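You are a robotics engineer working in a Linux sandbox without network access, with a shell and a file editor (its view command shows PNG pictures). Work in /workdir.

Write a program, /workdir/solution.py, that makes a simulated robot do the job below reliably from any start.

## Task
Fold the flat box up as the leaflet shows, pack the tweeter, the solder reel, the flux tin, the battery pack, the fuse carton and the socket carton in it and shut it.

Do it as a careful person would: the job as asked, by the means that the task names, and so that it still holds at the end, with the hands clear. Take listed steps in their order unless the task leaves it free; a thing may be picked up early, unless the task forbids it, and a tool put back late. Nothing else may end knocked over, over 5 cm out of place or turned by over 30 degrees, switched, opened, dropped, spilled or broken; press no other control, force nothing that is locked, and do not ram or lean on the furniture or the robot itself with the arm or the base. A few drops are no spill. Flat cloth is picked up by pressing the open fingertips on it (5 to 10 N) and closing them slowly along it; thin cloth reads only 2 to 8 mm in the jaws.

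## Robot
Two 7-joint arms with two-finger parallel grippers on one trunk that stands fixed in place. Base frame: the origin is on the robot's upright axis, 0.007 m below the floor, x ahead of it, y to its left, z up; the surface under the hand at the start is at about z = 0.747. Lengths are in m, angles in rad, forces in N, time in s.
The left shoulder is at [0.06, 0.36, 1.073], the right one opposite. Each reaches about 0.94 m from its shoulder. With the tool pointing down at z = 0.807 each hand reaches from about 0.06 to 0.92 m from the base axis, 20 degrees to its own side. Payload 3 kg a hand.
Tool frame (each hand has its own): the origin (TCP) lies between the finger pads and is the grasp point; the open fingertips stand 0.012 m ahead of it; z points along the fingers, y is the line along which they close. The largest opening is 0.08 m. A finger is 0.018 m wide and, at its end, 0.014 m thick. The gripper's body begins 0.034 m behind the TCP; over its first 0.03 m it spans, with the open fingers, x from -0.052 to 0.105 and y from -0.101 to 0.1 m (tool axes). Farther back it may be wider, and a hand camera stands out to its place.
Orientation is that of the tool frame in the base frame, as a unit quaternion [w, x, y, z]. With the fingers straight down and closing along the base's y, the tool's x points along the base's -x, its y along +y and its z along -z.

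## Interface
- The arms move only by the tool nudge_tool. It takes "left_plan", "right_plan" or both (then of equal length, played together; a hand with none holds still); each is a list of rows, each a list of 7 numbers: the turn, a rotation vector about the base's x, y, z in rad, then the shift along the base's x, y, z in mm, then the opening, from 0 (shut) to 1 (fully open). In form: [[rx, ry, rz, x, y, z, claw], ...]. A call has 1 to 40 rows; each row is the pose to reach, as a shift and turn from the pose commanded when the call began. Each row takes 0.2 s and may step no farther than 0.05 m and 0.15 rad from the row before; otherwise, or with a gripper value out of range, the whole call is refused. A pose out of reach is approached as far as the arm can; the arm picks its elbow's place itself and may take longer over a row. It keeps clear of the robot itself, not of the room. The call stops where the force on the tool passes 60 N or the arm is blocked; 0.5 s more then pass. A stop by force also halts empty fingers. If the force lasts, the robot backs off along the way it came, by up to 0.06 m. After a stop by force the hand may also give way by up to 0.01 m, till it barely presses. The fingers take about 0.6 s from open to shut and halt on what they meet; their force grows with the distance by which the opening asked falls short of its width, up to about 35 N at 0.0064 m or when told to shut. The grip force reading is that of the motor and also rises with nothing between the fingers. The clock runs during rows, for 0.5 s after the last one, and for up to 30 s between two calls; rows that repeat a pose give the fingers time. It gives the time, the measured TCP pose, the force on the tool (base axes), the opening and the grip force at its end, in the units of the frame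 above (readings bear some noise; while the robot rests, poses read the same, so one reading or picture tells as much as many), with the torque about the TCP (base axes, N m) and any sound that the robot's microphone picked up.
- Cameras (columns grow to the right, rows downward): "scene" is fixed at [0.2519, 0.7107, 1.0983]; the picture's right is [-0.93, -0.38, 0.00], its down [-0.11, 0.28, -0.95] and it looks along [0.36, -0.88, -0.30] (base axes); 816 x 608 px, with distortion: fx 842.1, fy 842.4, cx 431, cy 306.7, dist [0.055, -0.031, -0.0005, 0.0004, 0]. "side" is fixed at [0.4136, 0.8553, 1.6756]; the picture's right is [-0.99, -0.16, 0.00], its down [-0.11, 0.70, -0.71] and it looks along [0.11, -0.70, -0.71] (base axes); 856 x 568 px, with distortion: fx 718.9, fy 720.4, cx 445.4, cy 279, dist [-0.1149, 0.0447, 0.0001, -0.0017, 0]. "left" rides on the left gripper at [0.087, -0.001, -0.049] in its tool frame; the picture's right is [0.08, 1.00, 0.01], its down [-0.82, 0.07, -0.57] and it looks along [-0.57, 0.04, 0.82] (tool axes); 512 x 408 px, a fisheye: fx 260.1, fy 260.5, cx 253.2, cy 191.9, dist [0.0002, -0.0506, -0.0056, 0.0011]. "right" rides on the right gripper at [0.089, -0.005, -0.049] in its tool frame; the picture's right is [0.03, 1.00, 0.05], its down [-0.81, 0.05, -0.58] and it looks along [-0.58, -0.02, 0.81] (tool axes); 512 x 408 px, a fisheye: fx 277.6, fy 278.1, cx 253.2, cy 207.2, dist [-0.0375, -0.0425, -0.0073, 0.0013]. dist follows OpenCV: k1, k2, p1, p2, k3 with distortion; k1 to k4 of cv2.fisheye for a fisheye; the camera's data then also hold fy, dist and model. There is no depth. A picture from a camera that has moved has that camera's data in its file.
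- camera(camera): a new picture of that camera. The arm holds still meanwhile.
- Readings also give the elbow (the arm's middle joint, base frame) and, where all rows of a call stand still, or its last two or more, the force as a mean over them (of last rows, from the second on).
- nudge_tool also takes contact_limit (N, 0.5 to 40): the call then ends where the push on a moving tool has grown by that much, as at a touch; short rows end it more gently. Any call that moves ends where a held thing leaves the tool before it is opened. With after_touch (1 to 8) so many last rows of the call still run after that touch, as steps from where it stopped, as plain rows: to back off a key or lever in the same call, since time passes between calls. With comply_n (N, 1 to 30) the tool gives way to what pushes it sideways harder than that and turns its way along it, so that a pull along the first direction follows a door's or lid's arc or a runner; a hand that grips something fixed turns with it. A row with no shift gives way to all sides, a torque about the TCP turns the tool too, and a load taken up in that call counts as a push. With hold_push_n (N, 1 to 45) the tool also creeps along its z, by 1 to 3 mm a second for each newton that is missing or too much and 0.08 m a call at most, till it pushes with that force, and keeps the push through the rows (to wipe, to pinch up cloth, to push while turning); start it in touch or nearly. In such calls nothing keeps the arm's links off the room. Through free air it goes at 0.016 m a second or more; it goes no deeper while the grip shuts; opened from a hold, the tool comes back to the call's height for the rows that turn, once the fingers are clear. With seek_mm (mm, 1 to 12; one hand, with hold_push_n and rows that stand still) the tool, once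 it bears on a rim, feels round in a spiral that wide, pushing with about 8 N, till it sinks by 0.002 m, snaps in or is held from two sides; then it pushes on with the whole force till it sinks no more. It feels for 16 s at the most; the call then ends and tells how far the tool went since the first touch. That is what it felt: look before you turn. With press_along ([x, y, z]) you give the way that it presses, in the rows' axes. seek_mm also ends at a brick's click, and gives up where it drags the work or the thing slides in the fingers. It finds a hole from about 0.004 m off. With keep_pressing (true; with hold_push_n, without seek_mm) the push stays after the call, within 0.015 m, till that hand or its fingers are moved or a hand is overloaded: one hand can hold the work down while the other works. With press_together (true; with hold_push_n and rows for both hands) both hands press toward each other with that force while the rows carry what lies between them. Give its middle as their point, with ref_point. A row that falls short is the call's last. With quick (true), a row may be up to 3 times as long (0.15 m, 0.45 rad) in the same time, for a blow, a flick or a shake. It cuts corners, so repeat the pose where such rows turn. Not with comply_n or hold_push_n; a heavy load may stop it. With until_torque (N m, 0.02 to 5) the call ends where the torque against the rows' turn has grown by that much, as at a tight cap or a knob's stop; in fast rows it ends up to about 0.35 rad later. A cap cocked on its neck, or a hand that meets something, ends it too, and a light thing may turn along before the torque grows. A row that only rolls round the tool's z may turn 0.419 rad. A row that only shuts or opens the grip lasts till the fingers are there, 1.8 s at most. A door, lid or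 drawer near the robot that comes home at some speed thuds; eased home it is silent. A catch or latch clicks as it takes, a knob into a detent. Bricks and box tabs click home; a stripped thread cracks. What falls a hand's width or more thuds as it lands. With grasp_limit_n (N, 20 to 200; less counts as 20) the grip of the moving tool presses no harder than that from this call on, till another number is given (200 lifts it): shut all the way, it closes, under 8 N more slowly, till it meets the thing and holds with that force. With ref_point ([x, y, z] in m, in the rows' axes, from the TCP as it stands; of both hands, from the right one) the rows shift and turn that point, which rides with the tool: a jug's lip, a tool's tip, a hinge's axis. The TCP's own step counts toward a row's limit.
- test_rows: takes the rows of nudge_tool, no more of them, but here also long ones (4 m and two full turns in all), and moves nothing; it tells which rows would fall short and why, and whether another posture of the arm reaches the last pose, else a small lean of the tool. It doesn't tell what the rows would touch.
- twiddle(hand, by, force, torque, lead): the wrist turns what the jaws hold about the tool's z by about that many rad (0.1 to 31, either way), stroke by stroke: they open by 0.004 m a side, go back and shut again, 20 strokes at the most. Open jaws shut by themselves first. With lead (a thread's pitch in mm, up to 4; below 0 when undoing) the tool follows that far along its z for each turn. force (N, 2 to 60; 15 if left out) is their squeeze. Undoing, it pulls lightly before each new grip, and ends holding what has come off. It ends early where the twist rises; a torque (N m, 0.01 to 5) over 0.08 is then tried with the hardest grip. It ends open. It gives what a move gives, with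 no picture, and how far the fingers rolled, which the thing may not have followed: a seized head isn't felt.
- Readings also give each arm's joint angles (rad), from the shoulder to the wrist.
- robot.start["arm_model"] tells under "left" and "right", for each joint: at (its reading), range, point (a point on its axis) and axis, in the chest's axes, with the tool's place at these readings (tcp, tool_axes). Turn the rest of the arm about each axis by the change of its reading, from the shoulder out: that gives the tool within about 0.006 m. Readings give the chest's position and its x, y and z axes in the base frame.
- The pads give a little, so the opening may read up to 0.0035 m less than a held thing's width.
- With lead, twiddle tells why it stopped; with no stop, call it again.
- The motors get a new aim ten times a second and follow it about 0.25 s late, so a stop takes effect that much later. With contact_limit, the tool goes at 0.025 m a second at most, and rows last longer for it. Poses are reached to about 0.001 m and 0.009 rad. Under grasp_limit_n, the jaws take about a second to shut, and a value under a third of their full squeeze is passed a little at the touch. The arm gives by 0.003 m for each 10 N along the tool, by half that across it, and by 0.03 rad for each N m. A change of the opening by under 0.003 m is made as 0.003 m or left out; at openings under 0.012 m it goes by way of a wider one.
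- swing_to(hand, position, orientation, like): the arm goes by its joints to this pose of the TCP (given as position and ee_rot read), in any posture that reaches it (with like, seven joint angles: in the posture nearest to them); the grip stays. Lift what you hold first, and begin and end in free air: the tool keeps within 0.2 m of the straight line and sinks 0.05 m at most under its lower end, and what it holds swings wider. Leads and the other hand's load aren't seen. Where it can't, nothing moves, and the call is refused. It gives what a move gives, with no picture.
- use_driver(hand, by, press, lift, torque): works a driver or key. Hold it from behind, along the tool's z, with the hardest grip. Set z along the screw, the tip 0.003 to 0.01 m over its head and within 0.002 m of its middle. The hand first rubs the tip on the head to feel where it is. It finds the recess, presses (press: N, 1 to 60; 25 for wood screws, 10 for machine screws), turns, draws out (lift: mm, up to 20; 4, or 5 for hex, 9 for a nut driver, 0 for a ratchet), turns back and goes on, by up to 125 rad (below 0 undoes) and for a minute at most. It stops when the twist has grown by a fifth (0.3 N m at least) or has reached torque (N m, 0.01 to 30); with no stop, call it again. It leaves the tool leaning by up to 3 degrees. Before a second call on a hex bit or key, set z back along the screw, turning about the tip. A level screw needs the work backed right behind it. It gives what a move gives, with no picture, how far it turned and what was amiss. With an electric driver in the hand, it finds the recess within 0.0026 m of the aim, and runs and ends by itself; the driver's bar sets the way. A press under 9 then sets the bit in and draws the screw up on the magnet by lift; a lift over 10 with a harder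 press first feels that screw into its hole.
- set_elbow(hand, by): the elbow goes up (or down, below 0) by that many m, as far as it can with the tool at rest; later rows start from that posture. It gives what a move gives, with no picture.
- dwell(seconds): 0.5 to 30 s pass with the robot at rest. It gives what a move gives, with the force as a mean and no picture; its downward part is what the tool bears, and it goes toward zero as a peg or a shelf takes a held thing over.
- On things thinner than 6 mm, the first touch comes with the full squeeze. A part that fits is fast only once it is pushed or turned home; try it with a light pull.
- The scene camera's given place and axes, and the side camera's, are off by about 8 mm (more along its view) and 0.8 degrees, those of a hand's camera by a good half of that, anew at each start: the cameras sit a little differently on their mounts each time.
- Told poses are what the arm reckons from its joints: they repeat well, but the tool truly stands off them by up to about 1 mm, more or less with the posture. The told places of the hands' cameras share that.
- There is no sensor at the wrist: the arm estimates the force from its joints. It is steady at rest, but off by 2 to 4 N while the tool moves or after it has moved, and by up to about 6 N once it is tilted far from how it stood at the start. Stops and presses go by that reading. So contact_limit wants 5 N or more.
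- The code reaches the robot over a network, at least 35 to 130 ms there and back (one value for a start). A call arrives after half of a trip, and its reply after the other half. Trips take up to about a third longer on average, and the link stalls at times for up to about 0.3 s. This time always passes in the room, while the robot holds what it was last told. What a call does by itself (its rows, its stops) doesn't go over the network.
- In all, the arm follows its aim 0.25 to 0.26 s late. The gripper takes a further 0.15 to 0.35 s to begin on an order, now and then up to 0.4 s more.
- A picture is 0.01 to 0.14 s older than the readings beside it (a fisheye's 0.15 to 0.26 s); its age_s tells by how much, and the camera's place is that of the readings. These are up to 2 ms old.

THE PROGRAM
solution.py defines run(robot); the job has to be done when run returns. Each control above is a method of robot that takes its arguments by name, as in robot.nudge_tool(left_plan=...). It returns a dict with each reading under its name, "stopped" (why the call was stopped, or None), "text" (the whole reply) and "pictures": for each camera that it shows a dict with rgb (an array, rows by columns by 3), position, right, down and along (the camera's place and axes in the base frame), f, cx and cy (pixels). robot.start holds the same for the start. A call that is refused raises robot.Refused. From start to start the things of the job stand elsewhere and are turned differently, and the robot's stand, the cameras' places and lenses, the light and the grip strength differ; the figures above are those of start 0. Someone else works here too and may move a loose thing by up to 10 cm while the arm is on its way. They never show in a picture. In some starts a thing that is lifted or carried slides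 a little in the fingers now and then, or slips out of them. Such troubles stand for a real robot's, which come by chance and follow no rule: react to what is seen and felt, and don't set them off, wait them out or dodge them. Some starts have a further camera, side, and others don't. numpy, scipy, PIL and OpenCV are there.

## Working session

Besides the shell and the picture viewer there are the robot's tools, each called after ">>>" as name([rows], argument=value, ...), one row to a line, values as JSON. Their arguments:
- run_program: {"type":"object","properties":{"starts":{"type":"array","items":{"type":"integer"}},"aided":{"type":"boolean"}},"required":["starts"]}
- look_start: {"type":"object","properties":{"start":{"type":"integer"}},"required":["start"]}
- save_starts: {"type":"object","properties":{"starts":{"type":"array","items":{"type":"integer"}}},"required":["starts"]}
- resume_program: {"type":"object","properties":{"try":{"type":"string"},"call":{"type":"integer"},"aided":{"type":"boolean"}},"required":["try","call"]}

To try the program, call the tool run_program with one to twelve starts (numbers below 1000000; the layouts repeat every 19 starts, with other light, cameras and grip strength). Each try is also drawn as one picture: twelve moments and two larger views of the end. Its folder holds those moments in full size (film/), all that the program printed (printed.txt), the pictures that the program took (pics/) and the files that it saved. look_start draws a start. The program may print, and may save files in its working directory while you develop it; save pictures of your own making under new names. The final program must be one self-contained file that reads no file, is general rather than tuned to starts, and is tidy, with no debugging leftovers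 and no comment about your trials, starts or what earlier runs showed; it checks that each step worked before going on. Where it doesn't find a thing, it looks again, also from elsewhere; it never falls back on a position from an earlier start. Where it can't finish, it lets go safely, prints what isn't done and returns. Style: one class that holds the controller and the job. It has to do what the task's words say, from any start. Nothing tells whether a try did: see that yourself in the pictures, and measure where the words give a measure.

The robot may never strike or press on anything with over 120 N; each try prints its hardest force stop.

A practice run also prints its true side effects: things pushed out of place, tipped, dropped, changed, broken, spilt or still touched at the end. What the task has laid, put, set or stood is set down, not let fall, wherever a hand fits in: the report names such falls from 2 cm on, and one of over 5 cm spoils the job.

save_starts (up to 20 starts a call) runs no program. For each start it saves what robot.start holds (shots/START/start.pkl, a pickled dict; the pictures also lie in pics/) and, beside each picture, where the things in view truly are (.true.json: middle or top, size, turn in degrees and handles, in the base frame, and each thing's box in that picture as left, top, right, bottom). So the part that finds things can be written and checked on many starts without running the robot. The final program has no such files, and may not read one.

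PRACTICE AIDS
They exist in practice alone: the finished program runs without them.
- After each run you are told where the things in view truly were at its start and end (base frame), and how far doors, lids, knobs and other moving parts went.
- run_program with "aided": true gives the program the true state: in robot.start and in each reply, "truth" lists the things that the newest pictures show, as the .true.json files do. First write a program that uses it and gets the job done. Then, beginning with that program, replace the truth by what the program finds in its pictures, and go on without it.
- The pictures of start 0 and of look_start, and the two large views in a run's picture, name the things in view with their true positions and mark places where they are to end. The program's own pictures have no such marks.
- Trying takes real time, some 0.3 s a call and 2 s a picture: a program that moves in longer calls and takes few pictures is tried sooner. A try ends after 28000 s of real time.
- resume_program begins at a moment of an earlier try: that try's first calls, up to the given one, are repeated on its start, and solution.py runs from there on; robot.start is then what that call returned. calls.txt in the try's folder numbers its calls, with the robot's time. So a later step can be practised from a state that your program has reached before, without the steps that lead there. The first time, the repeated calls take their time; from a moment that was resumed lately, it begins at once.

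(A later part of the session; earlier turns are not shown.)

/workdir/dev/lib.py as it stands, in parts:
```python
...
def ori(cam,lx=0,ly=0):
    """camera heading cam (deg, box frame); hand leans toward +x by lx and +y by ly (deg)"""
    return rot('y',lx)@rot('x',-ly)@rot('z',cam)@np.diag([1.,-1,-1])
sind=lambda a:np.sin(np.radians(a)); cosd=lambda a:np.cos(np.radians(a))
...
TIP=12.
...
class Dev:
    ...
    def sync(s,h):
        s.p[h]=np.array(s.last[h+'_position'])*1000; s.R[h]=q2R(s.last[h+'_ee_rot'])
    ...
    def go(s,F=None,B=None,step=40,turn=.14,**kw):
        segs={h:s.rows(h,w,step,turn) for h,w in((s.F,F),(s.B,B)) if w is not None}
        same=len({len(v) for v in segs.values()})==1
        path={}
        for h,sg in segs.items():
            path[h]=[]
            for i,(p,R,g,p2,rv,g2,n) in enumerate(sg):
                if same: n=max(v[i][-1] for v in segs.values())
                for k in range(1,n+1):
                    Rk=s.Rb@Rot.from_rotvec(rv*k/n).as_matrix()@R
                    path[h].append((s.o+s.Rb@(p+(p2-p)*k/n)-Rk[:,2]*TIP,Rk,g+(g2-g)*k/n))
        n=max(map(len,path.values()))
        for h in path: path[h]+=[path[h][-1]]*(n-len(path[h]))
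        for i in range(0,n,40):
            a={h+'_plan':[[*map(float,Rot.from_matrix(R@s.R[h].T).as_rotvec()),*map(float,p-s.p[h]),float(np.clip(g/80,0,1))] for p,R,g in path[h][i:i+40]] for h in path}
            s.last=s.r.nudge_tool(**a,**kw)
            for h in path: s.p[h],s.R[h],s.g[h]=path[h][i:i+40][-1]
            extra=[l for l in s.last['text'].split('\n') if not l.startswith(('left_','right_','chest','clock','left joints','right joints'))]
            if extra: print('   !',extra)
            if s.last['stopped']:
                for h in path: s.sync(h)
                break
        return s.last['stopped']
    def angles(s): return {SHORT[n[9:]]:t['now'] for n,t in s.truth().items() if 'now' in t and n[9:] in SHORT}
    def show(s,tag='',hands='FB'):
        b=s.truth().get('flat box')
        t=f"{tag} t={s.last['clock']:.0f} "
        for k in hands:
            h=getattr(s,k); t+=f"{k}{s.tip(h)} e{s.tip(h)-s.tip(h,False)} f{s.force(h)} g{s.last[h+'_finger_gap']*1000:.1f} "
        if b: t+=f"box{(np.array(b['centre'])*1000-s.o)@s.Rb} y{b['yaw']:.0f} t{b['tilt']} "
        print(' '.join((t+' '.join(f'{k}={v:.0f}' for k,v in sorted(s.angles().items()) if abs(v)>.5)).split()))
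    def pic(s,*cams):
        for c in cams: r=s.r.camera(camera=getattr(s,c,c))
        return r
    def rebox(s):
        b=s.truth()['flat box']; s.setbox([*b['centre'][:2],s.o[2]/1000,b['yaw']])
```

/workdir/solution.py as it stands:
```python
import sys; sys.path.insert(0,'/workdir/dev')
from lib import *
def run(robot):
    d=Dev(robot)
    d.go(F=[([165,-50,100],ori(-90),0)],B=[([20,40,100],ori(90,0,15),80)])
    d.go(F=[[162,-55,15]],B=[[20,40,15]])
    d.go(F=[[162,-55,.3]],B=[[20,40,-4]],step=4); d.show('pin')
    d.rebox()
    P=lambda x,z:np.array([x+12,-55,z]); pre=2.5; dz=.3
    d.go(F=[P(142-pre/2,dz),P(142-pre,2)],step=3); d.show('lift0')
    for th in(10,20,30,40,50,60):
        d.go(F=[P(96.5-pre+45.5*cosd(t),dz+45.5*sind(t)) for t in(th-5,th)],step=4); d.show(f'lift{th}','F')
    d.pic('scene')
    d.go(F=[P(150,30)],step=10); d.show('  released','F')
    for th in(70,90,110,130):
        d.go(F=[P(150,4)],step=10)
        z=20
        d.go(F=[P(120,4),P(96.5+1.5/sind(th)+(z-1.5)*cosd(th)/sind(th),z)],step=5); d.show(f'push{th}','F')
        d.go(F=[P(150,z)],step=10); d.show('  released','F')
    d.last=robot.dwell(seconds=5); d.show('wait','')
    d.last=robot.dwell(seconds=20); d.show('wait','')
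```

```bash
cd /workdir; python3 - <<'E'
s=open('dev/lib.py').read()
s=s.replace("""            if s.last['stopped']:
""","""            for h in path:
                if h+' hand out of reach' in s.last['text']: s.sync(h)
            if s.last['stopped']:
""")
s+='''    def probe(s,F=None,B=None):
        a={}
        for h,w in((s.F,F),(s.B,B)):
            if w is None: continue
            a[h+'_plan']=[[*map(float,Rot.from_matrix(s.Rb@R@s.R[h].T).as_rotvec()),*map(float,s.o+s.Rb@(np.array(p,float)-R[:,2]*TIP)-s.p[h]),g/80] for p,R,g in w]
        return s.r.test_rows(**a)['text']
'''
open('dev/lib.py','w').write(s)
s=open('solution.py').read()
s=s.replace('[20,40,','[20,60,').replace('-55','-70').replace('[165,-50,100]','[165,-70,100]')
s=s.replace("    d.go(F=[[162,-70,15]]","""    import re
    ys=np.arange(300,-20,-8)
    for name,RF,RB,dx in[('par00',ori(-90),ori(90),0),('par00dx100',ori(-90),ori(90),100),('par00dx-100',ori(-90),ori(90),-100),('par00dx200',ori(-90),ori(90),200),('par0,15',ori(-90),ori(90,0,15),0),('par15,15',ori(-90,0,-15),ori(90,0,15),0),
        ('T0',ori(-90),ori(0),0),('T25',ori(-90),ori(0,0,25),0),('T25b',ori(0,0,-25),ori(90),0),('line0',ori(0),ori(0),0),('line25',ori(0,0,-25),ori(0,0,25),0),('line45',ori(0,0,-45),ori(0,0,45),0)]:
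        t=d.probe(F=[([dx/2,-y/2,100],RF,0) for y in ys],B=[([-dx/2,y/2,100],RB,0) for y in ys])
        m=re.findall(r'\\(row (\\d+): ([^;]*)',t); print(name,[(int(ys[int(a)-1]),b) for a,b in m])
    d.go(F=[[162,-70,15]]""")
open('solution.py','w').write(s)
E
```

```text
(no output)
```

>>> run_program(starts=[15], aided=true)

```text
start 15: the program ran to its end; ended at 66 s after 38 calls; force stops 0; side effects: spares is still touched; picture: runs/008_start15/film.png
truly, at the start (base frame, m): flat box middle [0.625, -0.066, 0.749], turned -172.0 degrees; tweeter middle [0.507, 0.227, 0.757], turned -139.0 degrees; flat box inside top [0.626, -0.068, 0.75], turned -172.0 degrees; solder reel middle [0.694, -0.443, 0.758], turned 102.0 degrees; flux tin middle [0.763, 0.136, 0.756], turned -8.0 degrees; battery pack middle [0.554, -0.494, 0.756], turned 16.0 degrees; fuse carton middle [0.66, 0.265, 0.756], turned 53.0 degrees; socket carton middle [0.5, -0.303, 0.757], turned 67.0 degrees; flat box inner wall middle [0.604, 0.088, 0.749], turned to 0.0 degrees (shut 90.0, open 0.0); flat box left front ear middle [0.728, 0.056, 0.749], turned to -0.0 degrees (shut 90.0, open 0.0); flat box wall top middle [0.607, 0.063, 0.749], turned to -0.0 degrees (shut 90.0, open 0.0); flat box front wall middle [0.611, 0.037, 0.749], turned to -0.0 degrees (shut 90.0, open 0.0); flat box lid middle [0.654, -0.267, 0.749], turned to 0.0 degrees (shut 90.0, open 0.0); flat box lid flap middle [0.667, -0.361, 0.749], turned to 0.0 degrees (shut 90.0, open 0.0); flat box right lid wing middle [0.546, -0.285, 0.749], turned to 0.0 degrees (shut 90.0, open 0.0); flat box left side middle [0.743, -0.049, 0.749], turned to 0.0 degrees (shut 90.0, open 0.0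)
truly, at the end (base frame, m): flat box middle [0.628, -0.065, 0.749], turned -172.0 degrees; tweeter middle [0.507, 0.227, 0.757], turned -139.0 degrees; flat box inside top [0.628, -0.067, 0.75], turned -172.0 degrees; solder reel middle [0.694, -0.443, 0.758], turned 102.0 degrees; flux tin middle [0.763, 0.136, 0.756], turned -8.0 degrees; battery pack middle [0.554, -0.494, 0.756], turned 16.0 degrees; fuse carton middle [0.66, 0.265, 0.756], turned 53.0 degrees; flat box back wall middle [0.642, -0.168, 0.749], turned to 0.1 degrees (shut 90.0, open 0.0); flat box right front ear middle [0.495, 0.024, 0.749], turned to -0.0 degrees (shut 90.0, open 0.0); flat box right side middle [0.51, -0.081, 0.749], turned to 0.3 degrees (shut 90.0, open 0.0); flat box right back ear middle [0.524, -0.184, 0.749], turned to 0.2 degrees (shut 90.0, open 0.0); flat box lid middle [0.655, -0.267, 0.749], turned to -0.1 degrees (shut 90.0, open 0.0); flat box left back ear middle [0.76, -0.152, 0.749], turned to 0.6 degrees (shut 90.0, open 0.0); flat box left side middle [0.746, -0.049, 0.749], turned to 0.0 degrees (shut 90.0, open 0.0); flat box front wall middle [0.614, 0.038, 0.749], turned to -0.0 degrees (shut 90.0, open 0.0); flat box right lid wing middle [0.548, -0.284, 0.749], turned to -0.0 degrees (shut 90.0, open 0.0)
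truly, parts that move: flat box inner wall turns from 90 (shut) to 0 (open) degrees: 0 at the start, 0 to 0 on the way, 0 at the end; flat box left front ear turns from 90 (shut) to 0 (open) degrees: -0 at the start, -0 to -0 on the way, -0 at the end; flat box wall top turns from 90 (shut) to 0 (open) degrees: -0 at the start, -0 to -0 on the way, 0 at the end; flat box front wall turns from 90 (shut) to 0 (open) degrees: -0 at the start, -0 to -0 on the way, -0 at the end; flat box lid turns from 90 (shut) to 0 (open) degrees: 0 at the start, -0.1 to 0 on the way, -0.1 at the end; flat box lid flap turns from 90 (shut) to 0 (open) degrees: 0 at the start, 0 to 0 on the way, 0 at the end; flat box right lid wing turns from 90 (shut) to 0 (open) degrees: 0 at the start, 0 to 0 on the way, -0 at the end; flat box left side turns from 90 (shut) to 0 (open) degrees: 0 at the start, 0 to 0 on the way, 0 at the end
par00 []
par00dx100 []
par00dx-100 []
par00dx200 []
par0,15 []
par15,15 []
T0 []
T25 []
T25b []
line0 []
line25 []
line45 []
pin t=6 F[162.2 -70.3 0.4] e[ 0.2 -0.3 0.1] f[0. 0.3 2.4] g0.0 B[18.7 59.8 5.4] e[-1.3 -0.2 9.4] f[ 2.9 1.3 20.1] g80.0 box[-1. 0.1 2. ] y-172 t0
lift0 t=8 F[152.9 -71. 1.2] e[ 1.4 -1. -0.8] f[ 1.6 -0.5 0.4] g0.0 B[18.8 59.6 5.2] e[-2.2 -0.2 9.2] f[ 0.6 0.5 20.3] g80.0 box[-1.1 -0.9 2. ] y-172 t0 RS=1
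lift10 t=9 F[151.9 -71.5 6.9] e[ 1.1 -1.5 -1.3] f[ 1.9 -0.1 -1. ] g0.0 box[-2.1 -0.7 2. ] y-172 t0 RS=6
lift20 t=10 F[148.4 -71. 16.6] e[-0.4 -1. 0.7] f[-1.2 -0.5 1.5] g0.0 box[-2.1 -0.7 2. ] y-172 t0 LBE=1
lift30 t=11 F[145.7 -70.4 24. ] e[ 0.3 -0.4 1. ] f[ 0.6 -0.8 2.8] g0.0 box[-2.1 -0.7 2. ] y-172 t0 LBE=1
lift40 t=12 F[141.3 -70.7 29.4] e[ 0.4 -0.7 -0.1] f[-0.1 -0.7 1.8] g0.0 box[-2.1 -0.7 2. ] y-172 t0 LBE=1
lift50 t=13 F[135.2 -71. 35.9] e[-0.1 -1. 0.7] f[ 0.2 -1. 1.1] g0.0 box[-2.1 -0.7 2. ] y-172 t0 LBE=1
lift60 t=14 F[128.7 -71. 39.5] e[-0.1 -1. -0.2] f[-0.6 -1. 0.6] g0.0 box[-2.1 -0.7 2. ] y-172 t0 LBE=1
released t=16 F[161.5 -71.3 28.9] e[-0.5 -1.3 -1.1] f[-1.5 -0.5 1. ] g0.0 box[-2.1 -0.7 2. ] y-172 t0 LBE=1
push70 t=21 F[117.3 -70.2 20.9] e[ 0.5 -0.2 0.9] f[ 0.4 -1.2 0.3] g0.0 box[-2.1 -0.7 2. ] y-172 t0 LBE=1
released t=22 F[162.3 -70.8 20.5] e[ 0.3 -0.8 0.5] f[-0.1 -1.1 1.5] g0.0 box[-2.1 -0.7 2. ] y-172 t0 LBE=1
push90 t=26 F[110.2 -70.9 20.2] e[ 0.2 -0.9 0.2] f[-0.9 -1.5 0.4] g0.0 box[-2.1 -0.7 2. ] y-172 t0
released t=28 F[162. -70.6 20. ] e[-0. -0.6 0. ] f[-1.4 -0.8 0.9] g0.0 box[-2.1 -0.7 2. ] y-172 t0 LBE=1
push110 t=32 F[103.6 -70.4 20.5] e[ 0.3 -0.4 0.5] f[-0.4 0.2 0.9] g0.0 box[-2.1 -0.7 2. ] y-172 t0
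released t=34 F[161.4 -70.4 20.6] e[-0.6 -0.4 0.6] f[-2.2 -0.4 2.1] g0.0 box[-2.1 -0.7 2. ] y-172 t0 LBE=1
push130 t=38 F[ 94.9 -70.2 20.5] e[-0.1 -0.2 0.5] f[-1. -0.2 1. ] g0.0 box[-2.1 -0.7 2. ] y-172 t0
released t=40 F[162.1 -70.5 20.5] e[ 0.1 -0.5 0.5] f[-0.8 0.1 1. ] g0.0 box[-2.1 -0.7 2. ] y-172 t0 LBE=1
wait t=46 box[-2.1 -0.7 2. ] y-172 t0 LBE=1
wait t=66 box[-2.1 -0.7 2. ] y-172 t0 LBE=1
```

```bash
cd /workdir; cat > solution.py <<'E'
import sys; sys.path.insert(0,'/workdir/dev')
from lib import *
def run(robot):
    d=Dev(robot)
    d.go(F=[([165,-70,100],ori(-90),0)],B=[([20,55,100],ori(90,0,15),80)])
    print(d.probe(F=[([20,y,100],ori(-90),0) for y in range(-150,50,5)]))
    print(d.probe(F=[([20,y,100],ori(-90),0) for y in range(-150,50,5)],B=[([20,-y,100],ori(90),0) for y in range(-150,50,5)]))
    d.go(F=[[162,-70,45]],B=[[20,55,15]])
    d.go(B=[[20,55,-6]],step=4); d.show('pin')
    def attempt(name,R,g,off,pre,dz,step):
        d.rebox(); o=R@np.array(off,float)
        P=lambda x,z:np.array([x,-72,z])-o
        d.go(F=[(P(150,40),R,g),P(147,10)]); d.go(F=[P(146,dz)],step=4)
        d.go(F=[P(142-pre*.7,dz)]+[P(96.5-pre+45.5*cosd(t),dz+45.5*sind(t)) for t in(5,10,15,20)],step=step); d.show(f'{name} pre{pre} step{step}','F')
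        d.go(F=[P(155,15)],step=10); a=d.angles().get('RS')
        if a>1:
            d.go(F=[P(155,40),([130,-72,40],ori(-90),0),[130,-72,10]]); d.go(F=[[130,-72,2],[130,-72,30]],step=8)
        print('     released',a,'flat',d.angles().get('RS'))
    for pre in(3,6):
        attempt('pad',ori(-90,3),80,[0,-40,0],pre,.4,4)
    for pre in(4,6):
        attempt('back',ori(-90),0,[0,12,0],pre,0,4)
    for pre in(3,5):
        attempt('back4',ori(-90,3),0,[0,12,0],pre,1.,4)
    for pre in(3,5):
        attempt('back-10',ori(-90,-10),0,[0,12,0],pre,0,4)
    for pre in(3,6):
        attempt('side',ori(0,0,-3),0,[-9,0,0],pre,0.3,4)
E
```

```text
(no output)
```

>>> run_program(starts=[15], aided=true)

```text
start 15: the program ran to its end; ended at 74 s after 49 calls; force stops 0; side effects: spares is still touched; picture: runs/009_start15/film.png
truly, at the start (base frame, m): flat box middle [0.625, -0.066, 0.749], turned -172.0 degrees; tweeter middle [0.507, 0.227, 0.757], turned -139.0 degrees; flat box inside top [0.626, -0.068, 0.75], turned -172.0 degrees; solder reel middle [0.694, -0.443, 0.758], turned 102.0 degrees; flux tin middle [0.763, 0.136, 0.756], turned -8.0 degrees; battery pack middle [0.554, -0.494, 0.756], turned 16.0 degrees; fuse carton middle [0.66, 0.265, 0.756], turned 53.0 degrees; socket carton middle [0.5, -0.303, 0.757], turned 67.0 degrees; flat box inner wall middle [0.604, 0.088, 0.749], turned to 0.0 degrees (shut 90.0, open 0.0); flat box left front ear middle [0.728, 0.056, 0.749], turned to -0.0 degrees (shut 90.0, open 0.0); flat box wall top middle [0.607, 0.063, 0.749], turned to -0.0 degrees (shut 90.0, open 0.0); flat box front wall middle [0.611, 0.037, 0.749], turned to -0.0 degrees (shut 90.0, open 0.0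); flat box lid middle [0.654, -0.267, 0.749], turned to 0.0 degrees (shut 90.0, open 0.0); flat box lid flap middle [0.667, -0.361, 0.749], turned to 0.0 degrees (shut 90.0, open 0.0); flat box right lid wing middle [0.546, -0.285, 0.749], turned to 0.0 degrees (shut 90.0, open 0.0); flat box left side middle [0.743, -0.049, 0.749], turned to 0.0 degrees (shut 90.0, open 0.0)
truly, at the end (base frame, m): flat box middle [0.634, -0.068, 0.749], turned -175.0 degrees; tweeter middle [0.507, 0.227, 0.757], turned -139.0 degrees; flat box inside top [0.634, -0.07, 0.75], turned -175.0 degrees; solder reel middle [0.694, -0.443, 0.758], turned 102.0 degrees; flux tin middle [0.763, 0.136, 0.756], turned -8.0 degrees; battery pack middle [0.554, -0.494, 0.756], turned 16.0 degrees; fuse carton middle [0.66, 0.265, 0.756], turned 53.0 degrees; socket carton middle [0.499, -0.303, 0.757], turned 68.0 degrees; flat box right front ear middle [0.506, 0.027, 0.749], turned to 0.4 degrees (shut 90.0, open 0.0); flat box back wall middle [0.643, -0.172, 0.749], turned to 0.0 degrees (shut 90.0, open 0.0); flat box right side middle [0.515, -0.079, 0.749], turned to 0.2 degrees (shut 90.0, open 0.0); flat box right back ear middle [0.525, -0.182, 0.749], turned to 0.2 degrees (shut 90.0, open 0.0); flat box front wall middle [0.624, 0.036, 0.749], turned to 0.1 degrees (shut 90.0, open 0.0); flat box left back ear middle [0.761, -0.161, 0.749], turned to 0.9 degrees (shut 90.0, open 0.0); flat box wall top middle [0.622, 0.061, 0.749], turned to -0.1 degrees (shut 90.0, open 0.0); flat box lid middle [0.652, -0.271, 0.749], turned to -0.0 degrees (shut 90.0, open 0.0)
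truly, parts that move: flat box inner wall turns from 90 (shut) to 0 (open) degrees: 0 at the start, 0 to 0 on the way, -0 at the end; flat box left front ear turns from 90 (shut) to 0 (open) degrees: -0 at the start, -0 to -0 on the way, -0 at the end; flat box wall top turns from 90 (shut) to 0 (open) degrees: -0 at the start, -0.1 to -0 on the way, -0.1 at the end; flat box front wall turns from 90 (shut) to 0 (open) degrees: -0 at the start, -0 to 0.2 on the way, 0.1 at the end; flat box lid turns from 90 (shut) to 0 (open) degrees: 0 at the start, -0.5 to 0 on the way, -0 at the end; flat box lid flap turns from 90 (shut) to 0 (open) degrees: 0 at the start, 0 to 0 on the way, 0 at the end; flat box right lid wing turns from 90 (shut) to 0 (open) degrees: 0 at the start, 0 to 0 on the way, 0 at the end; flat box left side turns from 90 (shut) to 0 (open) degrees: 0 at the start, 0 to 0 on the way, 0 at the end
left hand would fall short: row 29, 30, 31, 32, 33, 34, 35, 36, 37, 38, 39, 40 (row 29: the arm would meet the other arm; short by 0.004 m and 0.0 rad; no clear posture reaches the last pose from here; it does with the tool turned by [-0.524, -0.07, 0.0] rad about the base axes)
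every row is in reach
pin t=6 F[162.3 -70.7 45.2] e[ 0.3 -0.7 0.2] f[ 0.6 -0.2 1.7] g0.0 B[18.6 54.4 5.6] e[-1.4 -0.6 11.6] f[ 4.8 -0.8 26.8] g80.0 box[-2. 0.3 2. ] y-172 t0
pad pre3 step4 t=11 F[ 96.6 -72.6 18.2] e[ 0.3 -0.6 0.2] f[ 1.1 -0.7 2.3] g79.7 box[-1.1 -0.9 2. ] y-172 t0 RS=1
     released 0.7 flat 0.7
pad pre6 step4 t=16 F[ 96. -72.7 14.9] e[ 2.7 -0.7 -3.1] f[ 5.2 1.5 -2.5] g80.0 box[-2.8 1.4 3. ] y-173 t1 BW=1 LBE=1 RS=13
     released 0.0 flat 0.0
back pre4 step4 t=22 F[151. -73.3 12.8] e[ 3.7 -1.3 -2.8] f[ 5.7 -0.9 -2.5] g0.0 box[-0.9 1.1 2. ] y-173 t0 LBE=1 RS=14
     released 0.1 flat 0.1
back pre6 step4 t=27 F[149.7 -73.4 12.7] e[ 4.4 -1.4 -2.9] f[ 7.6 -3.9 -2.5] g0.0 box[-1.7 2.2 2. ] y-174 t0 LBE=1 RS=14
     released 0.1 flat 0.1
back4 pre3 step4 t=33 F[152. -73. 13.7] e[ 3.8 -1. -2.2] f[ 6.2 -0.6 -2.8] g0.0 box[0. 0. 2.] y-174 t0 LBE=1 RS=15
     released 0.0 flat 0.0
back4 pre5 step4 t=38 F[150. -73.3 13.7] e[ 3.8 -1.3 -2.2] f[ 6.3 -0.6 -1.7] g0.0 box[-0.9 1.1 2. ] y-175 t0 LBE=1 RS=15
     released 0.0 flat 0.0
back-10 pre3 step4 t=43 F[151.7 -72.8 15. ] e[ 3.6 -0.8 -2.6] f[ 6.9 -0. -2.1] g0.0 box[0. 0. 2.] y-175 t0 LBE=1 RS=15
     released 0.0 flat 0.0
back-10 pre5 step4 t=48 F[148.9 -73.3 15.5] e[ 2.9 -1.3 -2.1] f[ 6.1 -0.2 -2.1] g0.0 box[-0.9 1.1 2. ] y-175 t0 LBE=1 RS=16
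     released 0.1 flat 0.1
side pre3 step4 t=56 F[144.8 -72.2 15.9] e[-0.5 -0.2 0.1] f[ 0.9 -1.1 2.3] g0.0 box[0. 0. 2.] y-175 t0 LBE=1 RS=2
     released 2.4 flat 0.7
side pre6 step4 t=68 F[142.2 -72.2 15.7] e[-0.1 -0.2 -0.1] f[-0.1 -2.1 0.8] g0.0 box[-0.9 1.1 2. ] y-175 t0 LBE=1 RS=2
     released 2.1 flat 0.2
```

```bash
cd /workdir; cat > solution.py <<'E'
import sys; sys.path.insert(0,'/workdir/dev')
from lib import *
def run(robot):
    d=Dev(robot)
    d.go(F=[([165,-60,100],ori(-90),0)],B=[([0,55,100],ori(90,0,15),80)])
    d.go(F=[[162,-60,45]],B=[[0,55,15]])
    d.go(B=[[0,55,-6]],step=4); d.show('pin')
    R=ori(-90); o=R@np.array([0,12,0.]); pre=4.5; dz=0
    P=lambda x,z:np.array([x,-66,z])-o
    def lift(a0,a1,verbose):
        d.rebox()
        d.go(F=[P(147,10)]); d.go(F=[P(146,dz)],step=4)
        E=lambda t,pre=pre:P(96.5-pre+45.5*cosd(t)+1.5*sind(t),dz+45.5*sind(t))
        d.go(F=[E(a0,-4),E(a0,pre*.7),E(a0+5)],step=4)
        for a in np.arange(a0+10,a1+1,10):
            d.go(F=[E(a-5),E(a)],step=4)
            if verbose or a>a1-10: d.show(f'lift{a:.0f}','F')
    def release(z):
        d.go(F=[P(150,z)],step=6); d.show('  released','F'); return d.angles()['RS']
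    lift(0,50,True); d.pic('scene'); a=release(10)
    for th in(70,90,110,130):
        if a<45: lift(a,55,False)
        else: d.go(F=[P(96.5+45.5*cosd(a)+4,25)],step=10)
        z=28 if th<120 else 22
        d.go(F=[P(96.5+1.5/sind(th)+(z-1.5)*cosd(th)/sind(th),z)],step=5); d.show(f'push{th}','F')
        a=release(15)
    d.last=robot.dwell(seconds=5); d.show('wait','')
    d.last=robot.dwell(seconds=20); d.show('wait','')
E
```

```text
(no output)
```

>>> run_program(starts=[15], aided=true)

```text
start 15: the program ran to its end; ended at 93 s after 55 calls; force stops 1, the hardest at 60 N; side effects: spares is still touched; picture: runs/010_start15/film.png
truly, at the start (base frame, m): flat box middle [0.625, -0.066, 0.749], turned -172.0 degrees; tweeter middle [0.507, 0.227, 0.757], turned -139.0 degrees; flat box inside top [0.626, -0.068, 0.75], turned -172.0 degrees; solder reel middle [0.694, -0.443, 0.758], turned 102.0 degrees; flux tin middle [0.763, 0.136, 0.756], turned -8.0 degrees; battery pack middle [0.554, -0.494, 0.756], turned 16.0 degrees; fuse carton middle [0.66, 0.265, 0.756], turned 53.0 degrees; socket carton middle [0.5, -0.303, 0.757], turned 67.0 degrees; flat box inner wall middle [0.604, 0.088, 0.749], turned to 0.0 degrees (shut 90.0, open 0.0); flat box left front ear middle [0.728, 0.056, 0.749], turned to -0.0 degrees (shut 90.0, open 0.0); flat box wall top middle [0.607, 0.063, 0.749], turned to -0.0 degrees (shut 90.0, open 0.0); flat box front wall middle [0.611, 0.037, 0.749], turned to -0.0 degrees (shut 90.0, open 0.0); flat box lid middle [0.654, -0.267, 0.749], turned to 0.0 degrees (shut 90.0, open 0.0); flat box lid flap middle [0.667, -0.361, 0.749], turned to 0.0 degrees (shut 90.0, open 0.0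); flat box right lid wing middle [0.546, -0.285, 0.749], turned to 0.0 degrees (shut 90.0, open 0.0); flat box left side middle [0.743, -0.049, 0.749], turned to 0.0 degrees (shut 90.0, open 0.0)
truly, at the end (base frame, m): flat box middle [0.643, -0.072, 0.749], turned -178.0 degrees; tweeter middle [0.507, 0.227, 0.757], turned -139.0 degrees; flat box inside top [0.643, -0.073, 0.75], turned -178.0 degrees; solder reel middle [0.694, -0.443, 0.758], turned 102.0 degrees; flux tin middle [0.763, 0.136, 0.756], turned -8.0 degrees; battery pack middle [0.554, -0.494, 0.756], turned 16.0 degrees; fuse carton middle [0.66, 0.265, 0.756], turned 53.0 degrees; socket carton middle [0.498, -0.303, 0.757], turned 70.0 degrees; flat box back wall middle [0.647, -0.176, 0.749], turned to 0.0 degrees (shut 90.0, open 0.0); flat box right front ear middle [0.521, 0.031, 0.749], turned to -0.0 degrees (shut 90.0, open 0.0); flat box right side middle [0.524, -0.076, 0.749], turned to 1.2 degrees (shut 90.0, open 0.0); flat box right back ear middle [0.528, -0.179, 0.749], turned to 0.3 degrees (shut 90.0, open 0.0); flat box left side middle [0.762, -0.067, 0.749], turned to 0.0 degrees (shut 90.0, open 0.0); flat box left back ear middle [0.766, -0.171, 0.749], turned to 0.7 degrees (shut 90.0, open 0.0); flat box lid middle [0.65, -0.275, 0.749], turned to -0.0 degrees (shut 90.0, open 0.0); flat box front wall middle [0.64, 0.033, 0.749], turned to 0.0 degrees (shut 90.0, open 0.0)
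truly, parts that move: flat box inner wall turns from 90 (shut) to 0 (open) degrees: 0 at the start, 0 to 0 on the way, -0 at the end; flat box left front ear turns from 90 (shut) to 0 (open) degrees: -0 at the start, -0 to -0 on the way, -0 at the end; flat box wall top turns from 90 (shut) to 0 (open) degrees: -0 at the start, -0.1 to -0 on the way, -0 at the end; flat box front wall turns from 90 (shut) to 0 (open) degrees: -0 at the start, -0 to 0.1 on the way, 0 at the end; flat box lid turns from 90 (shut) to 0 (open) degrees: 0 at the start, 0 to 0 on the way, -0 at the end; flat box lid flap turns from 90 (shut) to 0 (open) degrees: 0 at the start, 0 to 0 on the way, 0 at the end; flat box right lid wing turns from 90 (shut) to 0 (open) degrees: 0 at the start, 0 to 0 on the way, 0 at the end; flat box left side turns from 90 (shut) to 0 (open) degrees: 0 at the start, 0 to 0 on the way, 0 at the end
0 box[-2.8 1.4 2. ] y-174 t0 LBE=1 RS=1
   ! ['stops so far: 1, the hardest at 60 N']
   ! ['stops so far: 1, the hardest at 60 N']
   ! ['stops so far: 1, the hardest at 60 N']
   ! ['stops so far: 1, the hardest at 60 N']
   ! ['stops so far: 1, the hardest at 60 N']
   ! ['stops so far: 1, the hardest at 60 N']
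   ! ['stops so far: 1, the hardest at 60 N']
   ! ['stops so far: 1, the hardest at 60 N']
lift51 t=37 F[133.4 -66.5 35.6] e[-0.1 -0.5 0. ] f[ 0. -0.9 2.1] g0.0 box[-3.8 2.4 2. ] y-175 t0 LBE=1 RS=1
   ! ['stops so far: 1, the hardest at 60 N']
push90 t=38 F[109.6 -66.8 28.1] e[-0.4 -0.8 0.1] f[-0.1 0.2 1.1] g0.0 box[-3.8 2.4 2. ] y-175 t0 LBE=1 RS=1
   ! ['stops so far: 1, the hardest at 60 N']
released t=41 F[162.1 -66.6 14.9] e[ 0.1 -0.6 -0.1] f[ 0.6 -0.2 1.9] g0.0 box[-3.8 2.4 2. ] y-175 t0 LBE=1 RS=1
   ! ['stops so far: 1, the hardest at 60 N']
   ! ['stops so far: 1, the hardest at 60 N']
   ! ['stops so far: 1, the hardest at 60 N']
   ! ['stops so far: 1, the hardest at 60 N']
   ! ['stops so far: 1, the hardest at 60 N']
   ! ['stops so far: 1, the hardest at 60 N']
   ! ['stops so far: 1, the hardest at 60 N']
   ! ['stops so far: 1, the hardest at 60 N']
lift51 t=49 F[133.8 -66.3 35.3] e[ 0.1 -0.3 -0.1] f[-0.1 -0.9 0.6] g0.0 box[-3.9 1.3 2. ] y-177 t0 LBE=1 RS=1
   ! ['stops so far: 1, the hardest at 60 N']
push110 t=51 F[100.6 -66.4 28.1] e[ 0.1 -0.4 0.1] f[-0.8 -0.7 0.2] g0.0 box[-3.9 1.3 2. ] y-177 t0 LBE=1 RS=1
   ! ['stops so far: 1, the hardest at 60 N']
released t=54 F[161.8 -66.6 15.6] e[-0.2 -0.6 0.6] f[-1.7 -0.8 0.4] g0.0 box[-3.9 1.3 2. ] y-177 t0 LBE=1 RS=1
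   ! ['stops so far: 1, the hardest at 60 N']
   ! ['stops so far: 1, the hardest at 60 N']
   ! ['stops so far: 1, the hardest at 60 N']
   ! ['stops so far: 1, the hardest at 60 N']
   ! ['stops so far: 1, the hardest at 60 N']
   ! ['stops so far: 1, the hardest at 60 N']
   ! ['stops so far: 1, the hardest at 60 N']
   ! ['stops so far: 1, the hardest at 60 N']
lift51 t=62 F[133.7 -66.4 35.5] e[ 0. -0.4 -0. ] f[ 0.5 -0.2 0.6] g0.0 box[-3.9 2.2 2. ] y-178 t0 LBE=1 RS=1
   ! ['stops so far: 1, the hardest at 60 N']
push130 t=64 F[ 93.4 -66.2 21.6] e[ 0.2 -0.2 -0.4] f[-1.6 -0.3 3.1] g0.0 box[-3.9 2.2 2. ] y-178 t0 RS=1
   ! ['stops so far: 1, the hardest at 60 N']
released t=67 F[161.4 -66.7 15.5] e[-0.6 -0.7 0.5] f[-0.9 -0.9 2.3] g0.0 box[-3.9 2.2 2. ] y-178 t0 LBE=1 RS=1
wait t=73 box[-3.9 2.2 2. ] y-178 t0 LBE=1 RS=1
wait t=93 box[-3.9 2.2 2. ] y-178 t0 LBE=1 RS=1
```

```bash
cd /workdir; sed -i "s/'left joints','right joints'))/'left joints','right joints','stops so far'))/" dev/lib.py; grep -v "^   ! \['stops so far" runs/010_start15/printed.txt | head -13
```

```text
pin t=6 F[162.9 -60.8 45.1] e[ 0.9 -0.8 0.1] f[0.1 0.4 1.5] g0.0 B[-1.1 54.7 5.3] e[-1.1 -0.3 11.3] f[ 5.3 -2.3 25.5] g80.0 box[-1. 0.1 2. ] y-172 t0
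lift10 t=11 F[150.8 -67.1 6.5] e[ 1.7 -1.1 -1.4] f[ 3.3 0.5 -0.3] g0.0 box[-2. 0.3 2. ] y-172 t0 RS=8
lift20 t=12 F[149.3 -66.8 12.7] e[0. 0. 0.] f[-0.5 -0.1 2.7] g0.0 box[-2. 0.3 2. ] y-172 t0 LBE=1
lift30 t=13 F[144.7 -66.2 22.9] e[ 0.5 -0.2 0.2] f[-0.1 -0.3 0.8] g0.0 box[-2. 0.3 2. ] y-172 t0 LBE=1
lift40 t=14 F[140.1 -66.4 29.7] e[ 0.3 -0.4 0.5] f[-0.9 0.3 -0.4] g0.0 box[-2. 0.3 2. ] y-172 t0 LBE=1
lift50 t=15 F[134.6 -66.4 35.2] e[ 0.2 -0.4 0.3] f[ 1.1 -1.2 2. ] g0.0 box[-2. 0.3 2. ] y-172 t0 LBE=1
released t=17 F[162. -66.3 10. ] e[-0. -0.3 0. ] f[-0.9 -0.1 1.2] g0.0 box[-2. 0.3 2. ] y-172 t0 LBE=1
lift50 t=25 F[134.2 -66.4 34.7] e[-0.2 -0.4 -0.2] f[-0.2 0.2 1.4] g0.0 box[-2.8 1.4 2. ] y-174 t0 LBE=1 RS=1
push70 t=26 F[119.9 -66. 27.7] e[ 0.2 -0. -0.3] f[-1.1 0.6 1.9] g0.0 box[-2.8 1.4 2. ] y-174 t0 LBE=1 RS=1
released t=29 F[161.8 -66.4 14.7] e[-0.2 -0.4 -0.3] f[-0.4 -0.4 0.1] g0.0 box[-2.8 1.4 2. ] y-174 t0 LBE=1 RS=1
lift51 t=37 F[133.4 -66.5 35.6] e[-0.1 -0.5 0. ] f[ 0. -0.9 2.1] g0.0 box[-3.8 2.4 2. ] y-175 t0 LBE=1 RS=1
push90 t=38 F[109.6 -66.8 28.1] e[-0.4 -0.8 0.1] f[-0.1 0.2 1.1] g0.0 box[-3.8 2.4 2. ] y-175 t0 LBE=1 RS=1
released t=41 F[162.1 -66.6 14.9] e[ 0.1 -0.6 -0.1] f[ 0.6 -0.2 1.9] g0.0 box[-3.8 2.4 2. ] y-175 t0 LBE=1 RS=1
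```

```bash
cd /workdir; grep "^   !" runs/010_start15/printed.txt | sort | uniq -c
```

```text
      1    ! ['stops so far: 1, the hardest at 60 N', 'stopped in row 2 (right hand): the force on the tool passed its limit at 60 N (the readings are from after the stop); the commanded pose is now the measured one']
     44    ! ['stops so far: 1, the hardest at 60 N']
```

```bash
cd /workdir
cat > solution.py <<'E'
import sys; sys.path.insert(0,'/workdir/dev')
from lib import *
def run(robot):
    d=Dev(robot)
    d.go(F=[([110,-60,100],ori(-90),80)],B=[([0,55,100],ori(90,0,15),80)])
    d.go(F=[[110,-60,45]],B=[[0,55,15]])
    d.go(B=[[0,55,-3]],step=4); d.show('pin')
    def W(x,z,a):
        R=ori(-90,a); return (np.array([x,-60,z])-R@np.array([0,-40,0.]),R,80)
    def A(r,t,a,dz=0): return W(96.5+r*cosd(t)+1.5*sind(t),1.5+r*sind(t)-1.5*cosd(t)+dz,a)
    d.rebox()
    d.go(F=[W(147,10,3)]); d.go(F=[W(146,.3,3)],step=4)
    r=45.5-7
    d.go(F=[A(r+1,0,3,.3),A(r,4,8),A(r,8,14),A(r,14,20),A(r,22,25),A(r,30,25),A(r,40,25)],step=4); d.show('lift40')
    d.pic('scene')
    for t,a in((50,25),(60,25),(70,20),(80,10),(90,0)):
        d.go(F=[A(35,t,a)],step=4); d.show(f'push{t}','F')
    def release(t,a):
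        d.go(F=[A(30,t,a)]+[A(30,u,min(25,max(a,90-u))) for u in range(t-10,19,-10)],step=5); d.show('  released','F')
    release(90,0)
    for t in(110,130,150):
        d.go(F=[A(30,u,min(25,max(0,90-u))) for u in range(30,t+1,10)],step=5); d.show(f'push{t}','F')
        release(t,0)
    d.last=robot.dwell(seconds=5); d.show('wait','')
    d.last=robot.dwell(seconds=20); d.show('wait','')
E
```

```text
(no output)
```

>>> run_program(starts=[15], aided=true)

```text
start 15: the program ran to its end; ended at 56 s after 21 calls; force stops 0; side effects: spares is still touched; picture: runs/011_start15/film.png
truly, at the start (base frame, m): flat box middle [0.625, -0.066, 0.749], turned -172.0 degrees; tweeter middle [0.507, 0.227, 0.757], turned -139.0 degrees; flat box inside top [0.626, -0.068, 0.75], turned -172.0 degrees; solder reel middle [0.694, -0.443, 0.758], turned 102.0 degrees; flux tin middle [0.763, 0.136, 0.756], turned -8.0 degrees; battery pack middle [0.554, -0.494, 0.756], turned 16.0 degrees; fuse carton middle [0.66, 0.265, 0.756], turned 53.0 degrees; socket carton middle [0.5, -0.303, 0.757], turned 67.0 degrees; flat box inner wall middle [0.604, 0.088, 0.749], turned to 0.0 degrees (shut 90.0, open 0.0); flat box left front ear middle [0.728, 0.056, 0.749], turned to -0.0 degrees (shut 90.0, open 0.0); flat box wall top middle [0.607, 0.063, 0.749], turned to -0.0 degrees (shut 90.0, open 0.0); flat box front wall middle [0.611, 0.037, 0.749], turned to -0.0 degrees (shut 90.0, open 0.0); flat box lid middle [0.654, -0.267, 0.749], turned to 0.0 degrees (shut 90.0, open 0.0); flat box lid flap middle [0.667, -0.361, 0.749], turned to 0.0 degrees (shut 90.0, open 0.0); flat box right lid wing middle [0.546, -0.285, 0.749], turned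 to 0.0 degrees (shut 90.0, open 0.0); flat box left side middle [0.743, -0.049, 0.749], turned to 0.0 degrees (shut 90.0, open 0.0)
truly, at the end (base frame, m): flat box middle [0.629, -0.066, 0.749], turned -173.0 degrees; tweeter middle [0.507, 0.227, 0.757], turned -139.0 degrees; flat box inside top [0.629, -0.068, 0.75], turned -173.0 degrees; solder reel middle [0.694, -0.443, 0.758], turned 102.0 degrees; flux tin middle [0.763, 0.136, 0.756], turned -8.0 degrees; battery pack middle [0.554, -0.494, 0.756], turned 16.0 degrees; fuse carton middle [0.66, 0.265, 0.756], turned 53.0 degrees; socket carton middle [0.5, -0.303, 0.757], turned 67.0 degrees; flat box back wall middle [0.642, -0.17, 0.749], turned to 0.0 degrees (shut 90.0, open 0.0); flat box right front ear middle [0.497, 0.024, 0.749], turned to 0.0 degrees (shut 90.0, open 0.0); flat box right side middle [0.51, -0.082, 0.749], turned to 0.1 degrees (shut 90.0, open 0.0); flat box front wall middle [0.615, 0.037, 0.749], turned to -0.0 degrees (shut 90.0, open 0.0); flat box wall top middle [0.612, 0.063, 0.749], turned to -0.0 degrees (shut 90.0, open 0.0); flat box right back ear middle [0.524, -0.184, 0.749], turned to 0.0 degrees (shut 90.0, open 0.0); flat box left back ear middle [0.76, -0.154, 0.749], turned to 0.1 degrees (shut 90.0, open 0.0); flat box inner wall middle [0.609, 0.088, 0.749], turned to 0.0 degrees (shut 90.0, open 0.0)
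truly, parts that move: flat box inner wall turns from 90 (shut) to 0 (open) degrees: 0 at the start, 0 to 0 on the way, 0 at the end; flat box left front ear turns from 90 (shut) to 0 (open) degrees: -0 at the start, -0 to -0 on the way, -0 at the end; flat box wall top turns from 90 (shut) to 0 (open) degrees: -0 at the start, -0 to -0 on the way, -0 at the end; flat box front wall turns from 90 (shut) to 0 (open) degrees: -0 at the start, -0 to -0 on the way, -0 at the end; flat box lid turns from 90 (shut) to 0 (open) degrees: 0 at the start, 0 to 0 on the way, 0 at the end; flat box lid flap turns from 90 (shut) to 0 (open) degrees: 0 at the start, 0 to 0 on the way, 0 at the end; flat box right lid wing turns from 90 (shut) to 0 (open) degrees: 0 at the start, 0 to 0 on the way, 0 at the end; flat box left side turns from 90 (shut) to 0 (open) degrees: 0 at the start, 0 to 0 on the way, 0 at the end
[ 0.4 -0.5 0.2] f[-0. -0.8 1.2] g80.0 box[-4. 0.6 2. ] y-173 t0
push60 t=14 F[ 79. -60.6 48.1] e[-0. -0.6 0.2] f[-0.9 -0.7 0.6] g80.0 box[-4. 0.6 2. ] y-173 t0
push70 t=15 F[ 72.9 -60.3 47.8] e[ 0.6 -0.3 0.3] f[ 0.2 -1.3 2.1] g80.0 box[-3. 0.4 2. ] y-173 t0
   ! ['left hand out of reach, approached as far as the arm can: row 3 (row 3: the arm would meet the other arm; short by 0.004 m and 0.07 rad)']
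push80 t=16 F[ 67.7 -60.6 45. ] e[0. 0. 0.] f[-0.3 -0.2 1.1] g80.0 box[-3. 0.4 2. ] y-173 t0
   ! ['left hand out of reach, approached as far as the arm can: row 1 (row 1: the arm would meet the other arm; short by 0.004 m and 0.052 rad)']
push90 t=17 F[ 67.9 -60.4 45. ] e[0. 0. 0.] f[-0.2 -0.1 1.1] g80.0 box[-3. 0.4 2. ] y-173 t0
   ! ['left hand out of reach, approached as far as the arm can: row 1 (row 1: the arm would meet the other arm; short by 0.005 m and 0.052 rad)']
released t=18 F[ 67.9 -60.4 45. ] e[0. 0. 0.] f[-0.1 -0.1 0.9] g80.0 box[-3. 0.4 2. ] y-173 t0
   ! ['left hand out of reach, approached as far as the arm can: row 15 (row 15: the arm would meet the other arm; short by 0.004 m and 0.07 rad)']
push110 t=21 F[ 66.3 -60. 39.2] e[0. 0. 0.] f[-0.8 0.1 0.7] g80.0 box[-3. 0.4 2. ] y-173 t0
   ! ['left hand out of reach, approached as far as the arm can: row 1 (row 1: the arm would meet the other arm; short by 0.005 m and 0.052 rad)']
released t=22 F[ 66.3 -59.9 39.4] e[0. 0. 0.] f[-0.5 0.2 0.8] g80.0 box[-3. 0.4 2. ] y-173 t0
   ! ['left hand out of reach, approached as far as the arm can: row 15 (row 15: the arm would meet the other arm; short by 0.004 m and 0.07 rad)']
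push130 t=25 F[ 66.3 -60.2 39.5] e[0. 0. 0.] f[-1.2 -1.1 1.5] g80.0 box[-3. 0.4 2. ] y-173 t0
   ! ['left hand out of reach, approached as far as the arm can: row 1 (row 1: the arm would meet the other arm; short by 0.005 m and 0.035 rad)']
released t=26 F[ 66.4 -60.1 39.6] e[0. 0. 0.] f[-1.4 -1.2 1.5] g80.0 box[-3. 0.4 2. ] y-173 t0
   ! ['left hand out of reach, approached as far as the arm can: row 15 (row 15: the arm would meet the other arm; short by 0.004 m and 0.07 rad)']
push150 t=30 F[ 66.9 -60.4 40.7] e[0. 0. 0.] f[-0.9 -0.5 1.8] g80.0 box[-3. 0.4 2. ] y-173 t0
   ! ['left hand out of reach, approached as far as the arm can: row 1 (row 1: the arm would meet the other arm; short by 0.005 m and 0.035 rad)']
released t=30 F[ 67.2 -60.2 40.8] e[0. 0. 0.] f[-0.9 -0.4 1.9] g80.0 box[-3. 0.4 2. ] y-173 t0
wait t=36 box[-3. 0.4 2. ] y-173 t0
wait t=56 box[-3. 0.4 2. ] y-173 t0
```

```bash
cd /workdir; head -3 runs/011_start15/printed.txt; ls runs/011_start15/film; cat > dev/mont.py <<'E'
import sys,glob,cv2,numpy as np
# mont.py out cols scale x0,y0,x1,y1 files...
out,cols,sc,box=sys.argv[1],int(sys.argv[2]),float(sys.argv[3]),sys.argv[4]
ims=[]
for f in sys.argv[5:]:
    im=cv2.imread(f)
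    if box!='-': x0,y0,x1,y1=map(int,box.split(',')); im=im[y0:y1,x0:x1]
    im=cv2.resize(im,None,fx=sc,fy=sc,interpolation=cv2.INTER_CUBIC if sc>1 else cv2.INTER_AREA)
    cv2.putText(im,f.split('/')[-1][:-4],(3,14),0,.5,(0,255,255)); ims.append(im)
h=max(i.shape[0] for i in ims); w=max(i.shape[1] for i in ims)
M=np.zeros((h*((len(ims)+cols-1)//cols),w*cols,3),np.uint8)
for k,im in enumerate(ims): M[k//cols*h:k//cols*h+im.shape[0],k%cols*w:k%cols*w+im.shape[1]]=im
cv2.imwrite(out,M)
E
python3 dev/mont.py dev/a.png 2 1 - runs/011_start15/film/02* runs/011_start15/film/11*
```

```text
pin t=6 F[110.2 -60.3 45.3] e[ 0.2 -0.3 0.3] f[ 0.2 -0.5 1.8] g80.0 B[-0.9 54.2 5.6] e[-0.9 -0.8 8.6] f[ 3. -1.2 18.9] g79.9 box[-1. 0.1 2. ] y-172 t0
lift40 t=12 F[ 91.2 -60.8 41.6] e[ 0.5 -0.8 -0.4] f[-0.7 -1. 1.9] g80.0 B[-2.6 55. 5.6] e[-3.6 0.2 8.6] f[-4.5 -1.6 16.1] g79.8 box[-4. 0.6 2. ] y-173 t0
push50 t=13 F[ 84.3 -60.5 44.4] e[ 0.4 -0.5 0.2] f[-0. -0.8 1.2] g80.0 box[-4. 0.6 2. ] y-173 t0
00_0s.png
01_6s.png
02_12s.png
03_12s.png
04_12s.png
05_17s.png
06_25s.png
07_30s.png
08_36s.png
09_36s.png
10_56s.png
11_56s.png
```

View /workdir/dev/a.png

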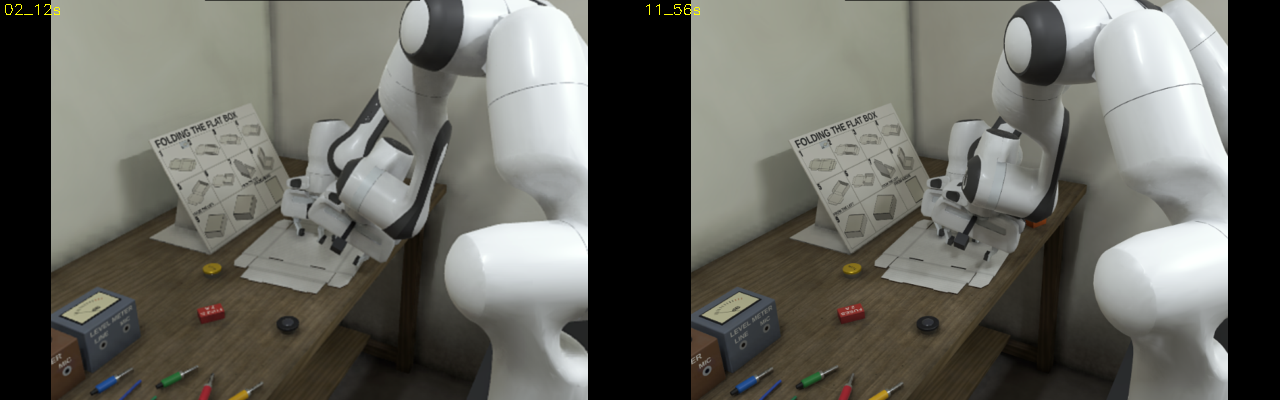

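```bash
cd /workdir; cat > solution.py <<'E'
import sys; sys.path.insert(0,'/workdir/dev')
from lib import *
def run(robot):
    d=Dev(robot); Y=-72
    d.go(F=[([110,Y,100],ori(-90),80)],B=[([0,58,100],ori(90,0,17),80)])
    d.go(F=[[110,Y,45]],B=[[0,58,15]])
    d.go(B=[[0,58,-3]],step=4); d.show('pin')
    def W(x,z,a):
        R=ori(-90,a); return (np.array([x,Y,z])-R@np.array([0,off,0.]),R,g)
    def A(r,t,a,dz=0): return W(96.5+r*cosd(t)+1.5*sind(t),1.5+r*sind(t)-1.5*cosd(t)+dz,a)
    for off,g,seq in((-40,80,((0,3),(4,3),(8,8),(14,14),(22,22),(30,25),(40,25))),(12,0,((0,0),(4,0),(8,0),(14,5),(22,12),(30,18),(40,22)))):
        d.rebox()
        d.go(F=[W(147,30,seq[0][1]),W(147,10,seq[0][1])]); d.go(F=[W(146,.3,seq[0][1])],step=4)
        r=45.5-7
        for t,a in seq:
            d.go(F=[A(r,t,a,.3)],step=4); d.show(f'lift{t}','F')
            if t>10 and d.angles()['RS']<3: break
        if d.angles()['RS']>15: break
    else: return
    for t,a in((50,22),(60,22),(70,20),(80,10),(90,10)):
        d.go(F=[A(35,t,a)],step=4); d.show(f'push{t}','F')
    def release(t,a):
        d.go(F=[A(30,t,a)]+[A(30,u,min(20,max(a,90-u))) for u in range(t-10,19,-10)],step=5); d.show('  released','F')
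    release(90,10)
    for t in(110,130,150):
        d.go(F=[A(30,u,min(20,max(10,90-u))) for u in range(30,t+1,10)],step=5); d.show(f'push{t}','F')
        release(t,10)
    d.last=robot.dwell(seconds=5); d.show('wait','')
    d.last=robot.dwell(seconds=20); d.show('wait','')
E
```

```text
(no output)
```

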